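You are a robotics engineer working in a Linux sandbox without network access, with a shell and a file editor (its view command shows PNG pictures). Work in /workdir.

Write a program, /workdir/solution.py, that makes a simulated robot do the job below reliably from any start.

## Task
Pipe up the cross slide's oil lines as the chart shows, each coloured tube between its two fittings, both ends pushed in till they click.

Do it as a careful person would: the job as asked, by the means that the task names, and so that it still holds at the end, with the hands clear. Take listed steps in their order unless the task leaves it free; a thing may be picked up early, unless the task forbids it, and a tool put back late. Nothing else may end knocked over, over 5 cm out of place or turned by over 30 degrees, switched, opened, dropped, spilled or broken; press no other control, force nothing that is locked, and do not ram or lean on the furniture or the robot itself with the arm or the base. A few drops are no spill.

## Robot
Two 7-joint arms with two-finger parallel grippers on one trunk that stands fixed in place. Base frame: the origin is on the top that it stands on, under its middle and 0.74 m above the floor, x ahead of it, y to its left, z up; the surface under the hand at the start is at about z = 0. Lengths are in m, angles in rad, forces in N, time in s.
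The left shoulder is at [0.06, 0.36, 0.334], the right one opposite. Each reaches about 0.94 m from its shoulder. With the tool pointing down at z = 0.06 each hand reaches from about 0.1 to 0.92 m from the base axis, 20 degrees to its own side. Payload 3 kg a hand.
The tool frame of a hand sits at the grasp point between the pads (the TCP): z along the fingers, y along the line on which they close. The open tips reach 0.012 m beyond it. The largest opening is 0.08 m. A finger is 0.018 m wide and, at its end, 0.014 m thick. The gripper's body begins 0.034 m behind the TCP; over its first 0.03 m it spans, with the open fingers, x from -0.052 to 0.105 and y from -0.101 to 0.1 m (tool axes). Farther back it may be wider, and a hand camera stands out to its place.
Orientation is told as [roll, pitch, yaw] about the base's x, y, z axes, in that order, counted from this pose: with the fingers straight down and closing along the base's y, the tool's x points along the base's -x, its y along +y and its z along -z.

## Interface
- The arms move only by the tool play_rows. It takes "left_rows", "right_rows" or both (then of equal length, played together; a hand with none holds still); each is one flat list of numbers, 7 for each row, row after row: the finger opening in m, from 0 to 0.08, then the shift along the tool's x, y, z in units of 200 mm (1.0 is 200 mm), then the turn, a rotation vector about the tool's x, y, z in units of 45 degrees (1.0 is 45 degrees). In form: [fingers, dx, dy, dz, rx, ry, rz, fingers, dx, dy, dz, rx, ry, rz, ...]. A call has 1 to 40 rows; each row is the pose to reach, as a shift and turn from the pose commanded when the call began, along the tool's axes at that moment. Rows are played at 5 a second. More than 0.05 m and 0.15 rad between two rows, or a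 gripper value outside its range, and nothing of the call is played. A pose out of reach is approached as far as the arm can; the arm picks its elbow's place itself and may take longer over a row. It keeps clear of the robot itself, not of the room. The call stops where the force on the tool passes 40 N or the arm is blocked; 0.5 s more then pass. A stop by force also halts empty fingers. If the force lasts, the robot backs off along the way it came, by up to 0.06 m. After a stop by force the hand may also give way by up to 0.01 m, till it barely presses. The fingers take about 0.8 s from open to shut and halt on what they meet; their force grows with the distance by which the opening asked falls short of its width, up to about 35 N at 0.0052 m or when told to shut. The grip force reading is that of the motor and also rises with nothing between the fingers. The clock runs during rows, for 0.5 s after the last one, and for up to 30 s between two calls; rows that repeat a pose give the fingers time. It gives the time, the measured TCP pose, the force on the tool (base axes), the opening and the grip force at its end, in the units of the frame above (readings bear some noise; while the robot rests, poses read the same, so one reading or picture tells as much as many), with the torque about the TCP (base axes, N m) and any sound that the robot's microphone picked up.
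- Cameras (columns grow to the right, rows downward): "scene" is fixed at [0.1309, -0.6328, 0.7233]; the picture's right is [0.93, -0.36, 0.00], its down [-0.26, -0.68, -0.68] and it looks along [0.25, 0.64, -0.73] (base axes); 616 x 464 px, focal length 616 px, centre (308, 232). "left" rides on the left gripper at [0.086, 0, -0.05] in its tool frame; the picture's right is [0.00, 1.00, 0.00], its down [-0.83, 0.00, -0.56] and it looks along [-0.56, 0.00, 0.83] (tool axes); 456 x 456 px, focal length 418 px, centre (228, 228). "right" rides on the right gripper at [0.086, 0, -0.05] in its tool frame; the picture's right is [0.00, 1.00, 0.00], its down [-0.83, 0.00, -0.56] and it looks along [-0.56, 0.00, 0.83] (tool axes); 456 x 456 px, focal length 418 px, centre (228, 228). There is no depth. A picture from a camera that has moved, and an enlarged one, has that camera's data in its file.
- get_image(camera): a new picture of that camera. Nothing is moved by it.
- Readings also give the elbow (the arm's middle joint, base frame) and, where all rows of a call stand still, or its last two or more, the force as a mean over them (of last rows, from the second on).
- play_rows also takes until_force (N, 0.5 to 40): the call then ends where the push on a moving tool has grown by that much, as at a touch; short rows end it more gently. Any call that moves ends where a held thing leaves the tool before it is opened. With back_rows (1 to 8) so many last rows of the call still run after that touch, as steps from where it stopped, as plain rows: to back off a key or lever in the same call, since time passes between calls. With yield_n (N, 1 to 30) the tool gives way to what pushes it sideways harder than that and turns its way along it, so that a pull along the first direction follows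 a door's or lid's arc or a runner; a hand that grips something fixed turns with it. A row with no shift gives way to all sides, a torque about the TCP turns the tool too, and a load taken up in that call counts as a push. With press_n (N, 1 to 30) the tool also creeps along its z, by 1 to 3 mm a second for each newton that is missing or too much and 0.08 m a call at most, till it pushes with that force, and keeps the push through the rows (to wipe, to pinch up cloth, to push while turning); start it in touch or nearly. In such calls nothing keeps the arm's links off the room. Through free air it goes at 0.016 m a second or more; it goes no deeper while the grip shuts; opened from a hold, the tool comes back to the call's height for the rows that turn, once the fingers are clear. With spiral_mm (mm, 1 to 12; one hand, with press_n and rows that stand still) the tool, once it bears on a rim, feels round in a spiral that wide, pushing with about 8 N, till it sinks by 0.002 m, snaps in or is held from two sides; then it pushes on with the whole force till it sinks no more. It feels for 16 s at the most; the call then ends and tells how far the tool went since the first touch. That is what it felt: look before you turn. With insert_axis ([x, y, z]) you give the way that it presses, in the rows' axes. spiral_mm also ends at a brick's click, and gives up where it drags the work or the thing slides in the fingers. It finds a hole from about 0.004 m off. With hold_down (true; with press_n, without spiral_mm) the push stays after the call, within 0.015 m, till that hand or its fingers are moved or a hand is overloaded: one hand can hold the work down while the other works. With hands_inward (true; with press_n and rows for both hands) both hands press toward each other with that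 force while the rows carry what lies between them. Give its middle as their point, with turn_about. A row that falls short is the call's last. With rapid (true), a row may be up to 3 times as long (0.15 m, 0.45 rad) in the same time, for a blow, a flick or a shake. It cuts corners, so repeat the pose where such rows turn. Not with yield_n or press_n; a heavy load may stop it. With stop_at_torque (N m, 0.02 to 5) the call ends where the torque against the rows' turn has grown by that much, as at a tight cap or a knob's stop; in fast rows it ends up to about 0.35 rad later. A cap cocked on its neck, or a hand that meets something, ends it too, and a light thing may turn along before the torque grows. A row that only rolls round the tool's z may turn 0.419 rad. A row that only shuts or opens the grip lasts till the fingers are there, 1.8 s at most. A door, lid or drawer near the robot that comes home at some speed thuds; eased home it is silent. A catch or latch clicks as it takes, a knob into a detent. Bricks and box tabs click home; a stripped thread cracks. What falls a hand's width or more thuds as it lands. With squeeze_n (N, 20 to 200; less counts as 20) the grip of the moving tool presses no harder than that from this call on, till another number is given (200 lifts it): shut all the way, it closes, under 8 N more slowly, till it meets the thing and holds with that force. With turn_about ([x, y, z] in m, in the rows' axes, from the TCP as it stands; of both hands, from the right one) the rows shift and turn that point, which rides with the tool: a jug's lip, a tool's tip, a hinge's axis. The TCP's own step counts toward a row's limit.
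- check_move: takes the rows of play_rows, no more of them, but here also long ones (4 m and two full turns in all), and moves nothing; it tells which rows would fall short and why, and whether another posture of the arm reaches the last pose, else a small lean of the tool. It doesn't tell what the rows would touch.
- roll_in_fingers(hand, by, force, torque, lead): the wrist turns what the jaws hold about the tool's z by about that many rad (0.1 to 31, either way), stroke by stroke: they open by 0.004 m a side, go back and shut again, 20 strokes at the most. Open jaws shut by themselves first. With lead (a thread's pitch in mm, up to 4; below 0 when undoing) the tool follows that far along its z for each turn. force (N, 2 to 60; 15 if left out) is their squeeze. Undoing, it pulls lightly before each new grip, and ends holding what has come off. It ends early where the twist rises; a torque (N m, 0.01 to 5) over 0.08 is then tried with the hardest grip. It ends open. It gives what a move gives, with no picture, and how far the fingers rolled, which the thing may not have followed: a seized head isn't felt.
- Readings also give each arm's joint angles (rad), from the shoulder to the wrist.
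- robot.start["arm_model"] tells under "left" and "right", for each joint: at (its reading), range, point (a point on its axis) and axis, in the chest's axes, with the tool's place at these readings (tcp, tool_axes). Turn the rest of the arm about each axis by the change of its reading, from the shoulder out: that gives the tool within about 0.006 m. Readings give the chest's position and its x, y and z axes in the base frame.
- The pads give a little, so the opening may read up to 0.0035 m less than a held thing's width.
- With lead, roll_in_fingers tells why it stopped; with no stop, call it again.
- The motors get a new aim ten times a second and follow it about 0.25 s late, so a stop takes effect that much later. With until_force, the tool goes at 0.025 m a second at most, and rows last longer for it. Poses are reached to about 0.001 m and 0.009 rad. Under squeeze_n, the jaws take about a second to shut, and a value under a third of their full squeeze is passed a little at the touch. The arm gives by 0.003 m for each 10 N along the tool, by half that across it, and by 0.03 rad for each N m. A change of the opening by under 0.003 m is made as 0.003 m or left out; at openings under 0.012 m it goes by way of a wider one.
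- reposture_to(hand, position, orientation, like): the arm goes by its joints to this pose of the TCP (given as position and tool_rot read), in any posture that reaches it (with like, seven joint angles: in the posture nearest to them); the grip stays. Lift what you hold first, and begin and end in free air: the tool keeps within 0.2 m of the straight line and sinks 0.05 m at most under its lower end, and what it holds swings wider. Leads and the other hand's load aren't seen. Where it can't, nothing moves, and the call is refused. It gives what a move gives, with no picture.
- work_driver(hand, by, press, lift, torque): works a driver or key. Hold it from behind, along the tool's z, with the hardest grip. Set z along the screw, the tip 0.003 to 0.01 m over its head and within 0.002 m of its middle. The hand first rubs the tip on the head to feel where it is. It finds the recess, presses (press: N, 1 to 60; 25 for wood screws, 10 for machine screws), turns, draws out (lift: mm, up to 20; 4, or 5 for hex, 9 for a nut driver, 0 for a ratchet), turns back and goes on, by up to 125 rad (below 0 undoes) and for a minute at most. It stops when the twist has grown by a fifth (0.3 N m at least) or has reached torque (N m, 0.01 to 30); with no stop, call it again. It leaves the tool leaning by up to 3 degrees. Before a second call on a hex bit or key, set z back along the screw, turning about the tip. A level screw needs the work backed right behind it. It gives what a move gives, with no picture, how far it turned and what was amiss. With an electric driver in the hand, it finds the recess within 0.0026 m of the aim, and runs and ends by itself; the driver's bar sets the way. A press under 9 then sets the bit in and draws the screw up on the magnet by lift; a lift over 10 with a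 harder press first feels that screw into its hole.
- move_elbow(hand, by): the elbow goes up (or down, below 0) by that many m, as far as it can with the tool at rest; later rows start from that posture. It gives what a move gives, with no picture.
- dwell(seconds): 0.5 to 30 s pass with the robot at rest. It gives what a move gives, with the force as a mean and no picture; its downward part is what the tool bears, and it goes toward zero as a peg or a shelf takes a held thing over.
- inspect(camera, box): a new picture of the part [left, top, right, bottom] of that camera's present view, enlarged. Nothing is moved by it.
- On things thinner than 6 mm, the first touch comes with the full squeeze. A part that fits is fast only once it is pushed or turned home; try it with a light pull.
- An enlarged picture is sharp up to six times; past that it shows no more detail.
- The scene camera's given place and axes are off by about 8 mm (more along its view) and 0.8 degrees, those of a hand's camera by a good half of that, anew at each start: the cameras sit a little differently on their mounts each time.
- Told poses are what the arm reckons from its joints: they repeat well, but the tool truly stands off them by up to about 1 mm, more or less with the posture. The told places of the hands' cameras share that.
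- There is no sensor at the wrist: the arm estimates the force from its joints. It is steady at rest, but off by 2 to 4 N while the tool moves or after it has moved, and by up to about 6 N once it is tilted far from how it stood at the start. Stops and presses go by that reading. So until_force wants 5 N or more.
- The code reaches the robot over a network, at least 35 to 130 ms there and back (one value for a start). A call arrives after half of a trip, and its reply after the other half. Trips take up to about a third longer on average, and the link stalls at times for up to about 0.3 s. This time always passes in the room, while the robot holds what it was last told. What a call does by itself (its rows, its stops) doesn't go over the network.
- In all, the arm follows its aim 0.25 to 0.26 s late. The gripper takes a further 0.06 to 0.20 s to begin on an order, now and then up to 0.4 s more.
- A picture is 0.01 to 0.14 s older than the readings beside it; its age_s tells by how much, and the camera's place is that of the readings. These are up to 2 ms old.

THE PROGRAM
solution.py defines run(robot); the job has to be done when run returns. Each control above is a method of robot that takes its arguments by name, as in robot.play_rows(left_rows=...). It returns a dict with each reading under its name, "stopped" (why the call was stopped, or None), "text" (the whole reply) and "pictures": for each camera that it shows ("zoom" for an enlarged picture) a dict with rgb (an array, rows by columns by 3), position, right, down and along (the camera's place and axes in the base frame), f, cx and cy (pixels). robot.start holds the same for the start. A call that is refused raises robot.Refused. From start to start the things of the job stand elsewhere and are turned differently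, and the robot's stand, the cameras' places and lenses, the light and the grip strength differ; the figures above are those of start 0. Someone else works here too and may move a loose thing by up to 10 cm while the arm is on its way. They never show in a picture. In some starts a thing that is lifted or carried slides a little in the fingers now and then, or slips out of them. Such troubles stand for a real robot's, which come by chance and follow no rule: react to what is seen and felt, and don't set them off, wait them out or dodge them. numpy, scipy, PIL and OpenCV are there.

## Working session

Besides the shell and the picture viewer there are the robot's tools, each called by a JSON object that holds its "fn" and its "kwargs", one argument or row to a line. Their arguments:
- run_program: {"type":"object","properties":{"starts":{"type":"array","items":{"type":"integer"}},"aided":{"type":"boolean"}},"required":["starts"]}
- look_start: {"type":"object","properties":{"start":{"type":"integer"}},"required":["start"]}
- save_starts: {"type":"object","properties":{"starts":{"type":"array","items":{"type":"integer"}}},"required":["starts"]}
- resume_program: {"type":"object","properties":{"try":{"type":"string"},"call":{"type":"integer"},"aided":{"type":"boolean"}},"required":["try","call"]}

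Start 0 reads:
t: 0.0
left_position: [0.5167, 0.3021, 0.3298]
left_tool_rot: [0.0, 0.0, 0.0]
left_ft_force: [0.0, 0.0, 0.0]
left_ft_torque: [0.0, 0.0, 0.0]
left_gripper_width: 0.08
left_gripper_force: 0.1
left_joint angles: [0.042, -0.257, 0.08, 2.36, 0.024, 1.038, 0.108]
left_elbow: [0.0589, 0.3529, 0.661]
right_position: [0.5617, -0.1094, 0.2481]
right_tool_rot: [0.0, 0.0, 0.0]
right_ft_force: [0.0, 0.0, 0.0]
right_ft_torque: [0.0, 0.0, 0.0]
right_gripper_width: 0.08
right_gripper_force: 0.1
right_joint angles: [0.365, 0.134, 0.099, 2.128, -0.017, 0.88, 0.475]
right_elbow: [0.1732, -0.3079, 0.6358]
chest position: [0.0, 0.0001, 0.334]
chest axes: [[1.0, 0.0, 0.0], [0.0, 1.0, 0.0], [0.0, 0.0, 1.0]]
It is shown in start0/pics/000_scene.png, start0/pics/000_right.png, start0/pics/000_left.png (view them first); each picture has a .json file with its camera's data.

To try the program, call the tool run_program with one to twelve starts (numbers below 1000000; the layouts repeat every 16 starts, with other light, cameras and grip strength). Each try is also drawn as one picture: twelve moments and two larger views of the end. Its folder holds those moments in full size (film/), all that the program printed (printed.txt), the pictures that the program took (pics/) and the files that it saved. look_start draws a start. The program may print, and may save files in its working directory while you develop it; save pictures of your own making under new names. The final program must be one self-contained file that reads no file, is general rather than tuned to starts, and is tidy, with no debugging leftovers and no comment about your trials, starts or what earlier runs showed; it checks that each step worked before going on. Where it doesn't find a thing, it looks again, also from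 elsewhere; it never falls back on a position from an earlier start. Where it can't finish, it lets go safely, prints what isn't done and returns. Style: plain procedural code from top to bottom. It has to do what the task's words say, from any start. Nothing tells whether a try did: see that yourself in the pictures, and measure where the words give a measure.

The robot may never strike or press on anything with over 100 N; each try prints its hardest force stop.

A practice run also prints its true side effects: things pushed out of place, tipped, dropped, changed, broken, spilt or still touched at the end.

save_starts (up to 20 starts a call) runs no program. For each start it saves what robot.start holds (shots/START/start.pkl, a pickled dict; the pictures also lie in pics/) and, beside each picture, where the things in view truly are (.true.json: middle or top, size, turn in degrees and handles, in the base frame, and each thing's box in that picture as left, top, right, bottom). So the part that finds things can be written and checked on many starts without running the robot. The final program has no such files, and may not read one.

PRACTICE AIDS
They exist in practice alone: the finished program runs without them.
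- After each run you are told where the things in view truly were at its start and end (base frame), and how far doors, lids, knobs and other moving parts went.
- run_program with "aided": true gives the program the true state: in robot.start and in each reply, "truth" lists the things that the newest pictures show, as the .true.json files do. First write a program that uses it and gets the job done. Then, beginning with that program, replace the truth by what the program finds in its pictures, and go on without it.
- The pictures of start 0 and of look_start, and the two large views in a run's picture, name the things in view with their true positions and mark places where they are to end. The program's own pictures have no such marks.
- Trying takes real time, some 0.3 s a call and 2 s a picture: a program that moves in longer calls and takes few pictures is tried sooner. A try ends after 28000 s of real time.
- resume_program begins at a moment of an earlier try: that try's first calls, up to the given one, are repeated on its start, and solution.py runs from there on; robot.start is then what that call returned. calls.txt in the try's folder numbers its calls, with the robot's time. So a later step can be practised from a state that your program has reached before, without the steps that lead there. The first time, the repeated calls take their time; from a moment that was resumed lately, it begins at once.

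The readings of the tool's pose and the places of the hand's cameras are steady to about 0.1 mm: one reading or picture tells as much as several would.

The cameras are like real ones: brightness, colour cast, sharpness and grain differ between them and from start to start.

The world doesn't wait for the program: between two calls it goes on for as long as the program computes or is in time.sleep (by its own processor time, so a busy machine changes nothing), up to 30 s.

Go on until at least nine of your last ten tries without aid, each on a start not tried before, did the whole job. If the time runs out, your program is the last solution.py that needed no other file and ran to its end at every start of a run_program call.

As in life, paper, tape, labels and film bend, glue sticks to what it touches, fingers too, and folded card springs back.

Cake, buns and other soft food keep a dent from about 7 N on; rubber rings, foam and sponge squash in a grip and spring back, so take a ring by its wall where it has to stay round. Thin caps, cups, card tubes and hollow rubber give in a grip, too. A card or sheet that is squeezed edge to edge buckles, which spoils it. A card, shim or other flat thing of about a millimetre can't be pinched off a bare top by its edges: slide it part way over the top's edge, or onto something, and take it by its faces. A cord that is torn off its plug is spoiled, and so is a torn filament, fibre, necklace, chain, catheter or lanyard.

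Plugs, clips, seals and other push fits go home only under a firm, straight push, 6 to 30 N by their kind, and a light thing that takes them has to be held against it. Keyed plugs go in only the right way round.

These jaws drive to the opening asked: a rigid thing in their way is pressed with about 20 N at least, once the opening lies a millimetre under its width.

```bash
cd /workdir; ls -laR . | head -50; cat start0/pics/*.json
```

```text
.:
total 16
drwxr-xr-x  4 agent agent 4096 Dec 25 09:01 .
drwxr-xr-x 22 root  root  4096 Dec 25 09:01 ..
drwxr-xr-x  2 agent agent 4096 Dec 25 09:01 pics
drwxr-xr-x  3 agent agent 4096 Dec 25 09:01 start0

./pics:
total 8
drwxr-xr-x 2 agent agent 4096 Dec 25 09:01 .
drwxr-xr-x 4 agent agent 4096 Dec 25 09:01 ..

./start0:
total 12
drwxr-xr-x 3 agent agent 4096 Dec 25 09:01 .
drwxr-xr-x 4 agent agent 4096 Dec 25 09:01 ..
drwxr-xr-x 2 agent agent 4096 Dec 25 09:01 pics

./start0/pics:
total 1004
drwxr-xr-x 2 agent agent   4096 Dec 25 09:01 .
drwxr-xr-x 3 agent agent   4096 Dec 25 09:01 ..
-rw-r--r-- 1 agent agent    193 Jan  1  1970 000_left.json
-rw-r--r-- 1 agent agent 288601 Jan  1  1970 000_left.png
-rw-r--r-- 1 agent agent    195 Jan  1  1970 000_right.json
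-rw-r--r-- 1 agent agent 229337 Jan  1  1970 000_right.png
-rw-r--r-- 1 agent agent    199 Jan  1  1970 000_scene.json
-rw-r--r-- 1 agent agent 485482 Jan  1  1970 000_scene.png
{"position": [0.4321, 0.302, 0.3805], "right": [0.0003, 1.0, 0.0013], "down": [0.8261, -0.001, 0.5635], "along": [0.5635, 0.0009, -0.8261], "f": 418.2, "cx": 228.0, "cy": 228.0, "age_s": 0.013}{"position": [0.4746, -0.1089, 0.2994], "right": [0.0007, 1.0, 0.0017], "down": [0.8262, -0.0015, 0.5634], "along": [0.5634, 0.001, -0.8262], "f": 418.2, "cx": 228.0, "cy": 228.0, "age_s": 0.036}{"position": [0.1309, -0.6328, 0.7233], "right": [0.9326, -0.3609, 0.0], "down": [-0.2637, -0.6813, -0.6829], "along": [0.2465, 0.6369, -0.7305], "f": 616.5, "cx": 308.0, "cy": 232.0, "age_s": 0.057}
```

View /workdir/start0/pics/000_scene.png

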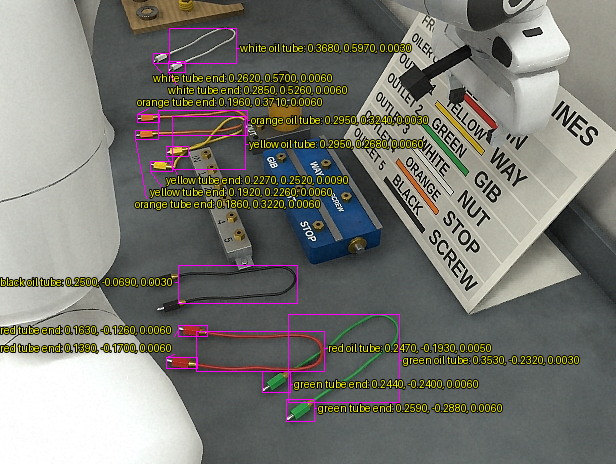

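View /workdir/start0/pics/000_right.png

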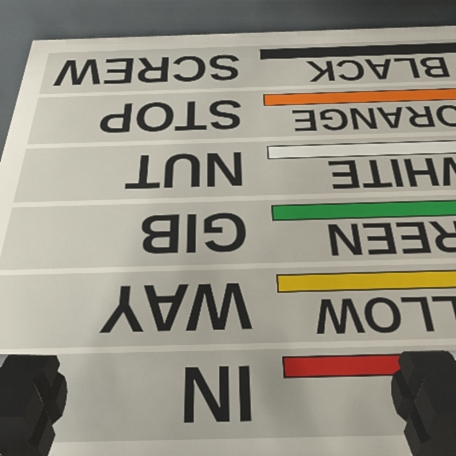

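View /workdir/start0/pics/000_left.png

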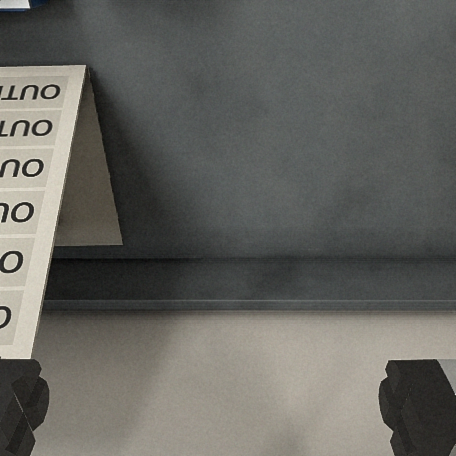

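{"fn": "save_starts", "kwargs": {
  "starts": [0,1,2,3,4,5,6,7,8,9,10,11,12,13,14,15]
}}

```text
shots/0: start.pkl, pics/000_scene.true.json, pics/000_right.true.json, pics/000_left.true.json
shots/1: start.pkl, pics/000_scene.true.json, pics/000_right.true.json, pics/000_left.true.json
shots/2: start.pkl, pics/000_scene.true.json, pics/000_right.true.json, pics/000_left.true.json
shots/3: start.pkl, pics/000_scene.true.json, pics/000_right.true.json, pics/000_left.true.json
shots/4: start.pkl, pics/000_scene.true.json, pics/000_right.true.json, pics/000_left.true.json
shots/5: start.pkl, pics/000_scene.true.json, pics/000_right.true.json, pics/000_left.true.json
shots/6: start.pkl, pics/000_scene.true.json, pics/000_right.true.json, pics/000_left.true.json
shots/7: start.pkl, pics/000_scene.true.json, pics/000_right.true.json, pics/000_left.true.json
shots/8: start.pkl, pics/000_scene.true.json, pics/000_right.true.json, pics/000_left.true.json
shots/9: start.pkl, pics/000_scene.true.json, pics/000_right.true.json, pics/000_left.true.json
shots/10: start.pkl, pics/000_scene.true.json, pics/000_right.true.json, pics/000_left.true.json
shots/11: start.pkl, pics/000_scene.true.json, pics/000_right.true.json, pics/000_left.true.json
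shots/12: start.pkl, pics/000_scene.true.json, pics/000_right.true.json, pics/000_left.true.json
shots/13: start.pkl, pics/000_scene.true.json, pics/000_right.true.json, pics/000_left.true.json
shots/14: start.pkl, pics/000_scene.true.json, pics/000_right.true.json, pics/000_left.true.json
shots/15: start.pkl, pics/000_scene.true.json, pics/000_right.true.json, pics/000_left.true.json
```

```bash
cd /workdir; ls -R shots | head -40; nproc; free -g; python3 -c "import cv2, scipy, numpy, PIL; print(cv2.__version__, scipy.__version__, numpy.__version__, PIL.__version__)"; python3 --version; pip list 2>/dev/null; fc-list | head
```

```text
shots:
0
1
10
11
12
13
14
15
2
3
4
5
6
7
8
9

shots/0:
pics
start.pkl

shots/0/pics:
000_left.json
000_left.png
000_left.true.json
000_right.json
000_right.png
000_right.true.json
000_scene.json
000_scene.png
000_scene.true.json

shots/1:
pics
start.pkl

shots/1/pics:
000_left.json
000_left.png
2
               total        used        free      shared  buff/cache   available
Mem:               3           0           3           0           0           3
Swap:              0           0           0
4.12.0 1.16.1 2.3.5 12.3.0
Python 3.13.15bash: fc-list: command not found
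```

```bash
cd /workdir; cat shots/0/pics/000_scene.true.json; echo; cat shots/0/pics/000_right.true.json; echo; python3 -c "
import pickle
d=pickle.load(open('shots/0/start.pkl','rb'))
for k,v in d.items():
    if k=='pictures': 
        for c,p in v.items(): print(c,{a:(b if a!='rgb' else b.shape) for a,b in p.items()})
    else: print(k,':',v)
"
mkdir -p dev; python3 -c "
from PIL import Image
for g in range(4):
    W=Image.new('RGB',(616*2,464*2))
    for i in range(4):
        W.paste(Image.open(f'shots/{g*4+i}/pics/000_scene.png'),(616*(i%2),464*(i//2)))
    W.save(f'dev/scenes{g}.png')
"
```

```text
{"time_s": 0.0, "things": [{"name": "red oil tube", "centre": [0.247, -0.193, 0.005], "corners": [[0.179, -0.135, 0.006], [0.154, -0.179, 0.006], [0.301, -0.237, 0.01], [0.317, -0.2, 0.004]], "top_z": 0.01, "box": [196, 331, 324, 371]}, {"name": "red tube end", "centre": [0.163, -0.126, 0.006], "size": [0.014, 0.012, 0.04], "yaw": -120.0, "tilt": 90, "foot_top_z": [0.0, 0.012], "box": [178, 325, 207, 336]}, {"name": "red tube end", "centre": [0.139, -0.17, 0.006], "size": [0.014, 0.012, 0.04], "yaw": -120.0, "tilt": 90, "foot_top_z": [0.0, 0.012], "box": [166, 357, 197, 368]}, {"name": "yellow oil tube", "centre": [0.295, 0.268, 0.006], "corners": [[0.354, 0.315, 0.005], [0.208, 0.216, 0.006], [0.212, 0.214, 0.006], [0.365, 0.289, 0.006]], "top_z": 0.014, "box": [172, 116, 245, 169]}, {"name": "yellow tube end", "centre": [0.227, 0.252, 0.009], "size": [0.014, 0.012, 0.04], "yaw": -110.0, "tilt": 79, "foot_top_z": [-0.002, 0.02], "box": [166, 146, 188, 156]}, {"name": "yellow tube end", "centre": [0.192, 0.226, 0.006], "size": [0.014, 0.012, 0.04], "yaw": -122.0, "tilt": 90, "foot_top_z": [0.0, 0.012], "box": [150, 161, 172, 171]}, {"name": "green oil tube", "centre":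 [0.353, -0.232, 0.003], "corners": [[0.414, -0.192, 0.002], [0.262, -0.235, 0.006], [0.277, -0.282, 0.006], [0.425, -0.225, 0.002]], "top_z": 0.006, "box": [288, 314, 399, 402]}, {"name": "green tube end", "centre": [0.244, -0.24, 0.006], "size": [0.014, 0.012, 0.04], "yaw": -72.0, "tilt": 90, "foot_top_z": [0.0, 0.012], "box": [262, 371, 290, 392]}, {"name": "green tube end", "centre": [0.259, -0.288, 0.006], "size": [0.014, 0.012, 0.04], "yaw": -72.0, "tilt": 90, "foot_top_z": [0.0, 0.012], "box": [286, 399, 314, 421]}, {"name": "white oil tube", "centre": [0.368, 0.597, 0.003], "corners": [[0.421, 0.647, 0.002], [0.279, 0.579, 0.006], [0.302, 0.534, 0.006], [0.439, 0.621, 0.002]], "top_z": 0.006, "box": [169, 28, 236, 63]}, {"name": "white tube end", "centre": [0.262, 0.57, 0.006], "size": [0.014, 0.012, 0.04], "yaw": -63.0, "tilt": 90, "foot_top_z": [0.0, 0.012], "box": [153, 53, 169, 63]}, {"name": "white tube end", "centre": [0.285, 0.526, 0.006], "size": [0.014, 0.012, 0.04], "yaw": -63.0, "tilt": 90, "foot_top_z": [0.0, 0.012], "box": [168, 61, 185, 72]}, {"name": "orange oil tube", "centre": [0.295, 0.324, 0.003], "corners": [[0.214, 0.367, 0.006], [0.203, 0.318, 0.006], [0.361, 0.294, 0.002], [0.364, 0.331, 0.002]], "top_z": 0.006, "box": [158, 110, 247, 135]}, {"name": "orange tube end", "centre": [0.196, 0.371, 0.006], "size": [0.014, 0.012, 0.04], "yaw": -102.0, "tilt": 90, "foot_top_z": [0.0, 0.012], "box": [137, 114, 159, 122]}, {"name": "orange tube end", "centre": [0.186, 0.322, 0.006], "size": [0.014, 0.012, 0.04], "yaw": -102.0, "tilt": 90, "foot_top_z": [0.0, 0.012], "box": [135, 130, 158, 139]}, {"name": "black oil tube", "centre": [0.25, -0.069, 0.003], "corners": [[0.164, -0.026, 0.006], [0.164, -0.076, 0.006], [0.316, -0.101, 0.002], [0.324, -0.071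, 0.002]], "top_z": 0.006, "box": [178, 265, 297, 303]}]}
{"time_s": 0.0, "things": [{"name": "red oil tube", "centre": [0.247, -0.193, 0.005], "corners": [[0.179, -0.135, 0.006], [0.154, -0.179, 0.006], [0.301, -0.237, 0.01], [0.317, -0.2, 0.004]], "top_z": 0.01}, {"name": "red tube end", "centre": [0.163, -0.126, 0.006], "size": [0.014, 0.012, 0.04], "yaw": -120.0, "tilt": 90, "foot_top_z": [0.0, 0.012]}, {"name": "red tube end", "centre": [0.139, -0.17, 0.006], "size": [0.014, 0.012, 0.04], "yaw": -120.0, "tilt": 90, "foot_top_z": [0.0, 0.012]}, {"name": "yellow oil tube", "centre": [0.295, 0.268, 0.006], "corners": [[0.354, 0.315, 0.005], [0.208, 0.216, 0.006], [0.212, 0.214, 0.006], [0.365, 0.289, 0.006]], "top_z": 0.014}, {"name": "yellow tube end", "centre": [0.227, 0.252, 0.009], "size": [0.014, 0.012, 0.04], "yaw": -110.0, "tilt": 79, "foot_top_z": [-0.002, 0.02]}, {"name": "yellow tube end", "centre": [0.192, 0.226, 0.006], "size": [0.014, 0.012, 0.04], "yaw": -122.0, "tilt": 90, "foot_top_z": [0.0, 0.012]}, {"name": "green oil tube", "centre": [0.353, -0.232, 0.003], "corners": [[0.414, -0.192, 0.002], [0.262, -0.235, 0.006], [0.277, -0.282, 0.006], [0.425, -0.225, 0.002]], "top_z": 0.006}, {"name": "green tube end", "centre": [0.244, -0.24, 0.006], "size": [0.014, 0.012, 0.04], "yaw": -72.0, "tilt": 90, "foot_top_z": [0.0, 0.012]}, {"name": "green tube end", "centre": [0.259, -0.288, 0.006], "size": [0.014, 0.012, 0.04], "yaw": -72.0, "tilt": 90, "foot_top_z": [0.0, 0.012]}, {"name": "white oil tube", "centre": [0.368, 0.597, 0.003], "corners": [[0.421, 0.647, 0.002], [0.279, 0.579, 0.006], [0.302, 0.534, 0.006], [0.439, 0.621, 0.002]], "top_z": 0.006}, {"name": "white tube end", "centre": [0.262, 0.57, 0.006], "size": [0.014, 0.012, 0.04], "yaw": -63.0, "tilt":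 90, "foot_top_z": [0.0, 0.012]}, {"name": "white tube end", "centre": [0.285, 0.526, 0.006], "size": [0.014, 0.012, 0.04], "yaw": -63.0, "tilt": 90, "foot_top_z": [0.0, 0.012]}, {"name": "orange oil tube", "centre": [0.295, 0.324, 0.003], "corners": [[0.214, 0.367, 0.006], [0.203, 0.318, 0.006], [0.361, 0.294, 0.002], [0.364, 0.331, 0.002]], "top_z": 0.006}, {"name": "orange tube end", "centre": [0.196, 0.371, 0.006], "size": [0.014, 0.012, 0.04], "yaw": -102.0, "tilt": 90, "foot_top_z": [0.0, 0.012]}, {"name": "orange tube end", "centre": [0.186, 0.322, 0.006], "size": [0.014, 0.012, 0.04], "yaw": -102.0, "tilt": 90, "foot_top_z": [0.0, 0.012]}, {"name": "black oil tube", "centre": [0.25, -0.069, 0.003], "corners": [[0.164, -0.026, 0.006], [0.164, -0.076, 0.006], [0.316, -0.101, 0.002], [0.324, -0.071, 0.002]], "top_z": 0.006}]}
stopped : None
text : t: 0.0
left_position: [0.5167, 0.3021, 0.3298]
left_tool_rot: [0.0, 0.0, 0.0]
left_ft_force: [0.0, 0.0, 0.0]
left_ft_torque: [0.0, 0.0, 0.0]
left_gripper_width: 0.08
left_gripper_force: 0.1
left_joint angles: [0.042, -0.257, 0.08, 2.36, 0.024, 1.038, 0.108]
left_elbow: [0.0589, 0.3529, 0.661]
right_position: [0.5617, -0.1094, 0.2481]
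right_tool_rot: [0.0, 0.0, 0.0]
right_ft_force: [0.0, 0.0, 0.0]
right_ft_torque: [0.0, 0.0, 0.0]
right_gripper_width: 0.08
right_gripper_force: 0.1
right_joint angles: [0.365, 0.134, 0.099, 2.128, -0.017, 0.88, 0.475]
right_elbow: [0.1732, -0.3079, 0.6358]
chest position: [0.0, 0.0001, 0.334]
chest axes: [[1.0, 0.0, 0.0], [0.0, 1.0, 0.0], [0.0, 0.0, 1.0]]
t : 0.0
left_position : [0.5167, 0.3021, 0.3298]
left_tool_rot : [0.0, 0.0, 0.0]
left_ft_force : [0.0, 0.0, 0.0]
left_ft_torque : [0.0, 0.0, 0.0]
left_gripper_width : 0.08
left_gripper_force : 0.1
left_joint angles : [0.042, -0.257, 0.08, 2.36, 0.024, 1.038, 0.108]
left_elbow : [0.0589, 0.3529, 0.661]
right_position : [0.5617, -0.1094, 0.2481]
right_tool_rot : [0.0, 0.0, 0.0]
right_ft_force : [0.0, 0.0, 0.0]
right_ft_torque : [0.0, 0.0, 0.0]
right_gripper_width : 0.08
right_gripper_force : 0.1
right_joint angles : [0.365, 0.134, 0.099, 2.128, -0.017, 0.88, 0.475]
right_elbow : [0.1732, -0.3079, 0.6358]
chest position : [0.0, 0.0001, 0.334]
chest axes : [[1.0, 0.0, 0.0], [0.0, 1.0, 0.0], [0.0, 0.0, 1.0]]
scene {'position': array([ 0.1309, -0.6328,  0.7233]), 'right': array([ 0.9326, -0.3609,  0.    ]), 'down': array([-0.2637, -0.6813, -0.6829]), 'along': array([ 0.2465,  0.6369, -0.7305]), 'f': 616.5, 'cx': 308.0, 'cy': 232.0, 'age_s': 0.057, 'rgb': (464, 616, 3)}
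right {'position': array([ 0.4746, -0.1089,  0.2994]), 'right': array([7.0e-04, 1.0e+00, 1.7e-03]), 'down': array([ 0.8262, -0.0015,  0.5634]), 'along': array([ 0.5634,  0.001 , -0.8262]), 'f': 418.2, 'cx': 228.0, 'cy': 228.0, 'age_s': 0.036, 'rgb': (456, 456, 3)}
left {'position': array([0.4321, 0.302 , 0.3805]), 'right': array([3.0e-04, 1.0e+00, 1.3e-03]), 'down': array([ 0.8261, -0.001 ,  0.5635]), 'along': array([ 0.5635,  0.0009, -0.8261]), 'f': 418.2, 'cx': 228.0, 'cy': 228.0, 'age_s': 0.013, 'rgb': (456, 456, 3)}
arm_model : {'left': {'at': [0.04206, -0.25674, 0.07994, 2.35951, 0.02356, 1.03795, 0.10769], 'range': [[-2.86234, 2.86234], [-1.72788, 1.72788], [-2.86234, 2.86234], [0.10472, 3.03687], [-2.86234, 2.86234], [-0.57596, 3.12414], [-3.64774, 2.07694]], 'point': [[0.06, 0.36, 0.0], [0.06, 0.36, 0.0], [-0.0202, 0.3634, 0.3057], [0.059, 0.3534, 0.3266], [0.4294, 0.3116, 0.2027], [0.4294, 0.3116, 0.2027], [0.5169, 0.3021, 0.0957]], 'axis': [[0.0, 0.0, -1.0], [0.042, 0.9991, 0.0], [0.2537, -0.0107, -0.9672], [0.1191, 0.9927, 0.0203], [-0.8566, 0.0924, 0.5077], [0.1072, 0.9942, -0.0001], [-0.0003, 0.0001, 1.0]], 'slides': [False, False, False, False, False, False, False], 'tcp': [0.5169, 0.3021, -0.0043], 'tool_axes': [[-1.0, -0.0004, -0.0003], [-0.0004, 1.0, -0.0001], [0.0003, -0.0001, -1.0]]}, 'right': {'at': [0.36512, 0.13509, 0.10018, 2.12686, -0.0171, 0.88017, 0.47543], 'range': [[-2.86234, 2.86234], [-1.72788, 1.72788], [-2.86234, 2.86234], [0.10472, 3.03687], [-2.86234, 2.86234], [-0.57596, 3.12414], [-3.64774, 2.07694]], 'point': [[0.06, -0.36, 0.0], [0.06, -0.36, 0.0], [0.0998, -0.3448, 0.3132], [0.1728, -0.308, 0.3021], [0.4834, -0.1497, 0.1211], [0.4834, -0.1497, 0.1211], [0.5616, -0.1094, 0.0142]], 'axis': [[0.0, 0.0, 1.0], [-0.3571, 0.9341, 0.0], [0.1258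, 0.0481, 0.9909], [-0.4479, 0.894, 0.0135], [0.6854, 0.353, -0.6369], [-0.4577, 0.8891, 0.0002], [0.0001, 0.0003, -1.0]], 'slides': [False, False, False, False, False, False, False], 'tcp': [0.5616, -0.1094, -0.0858], 'tool_axes': [[-1.0, 0.0001, -0.0001], [0.0001, 1.0, 0.0003], [0.0001, 0.0003, -1.0]]}}
```

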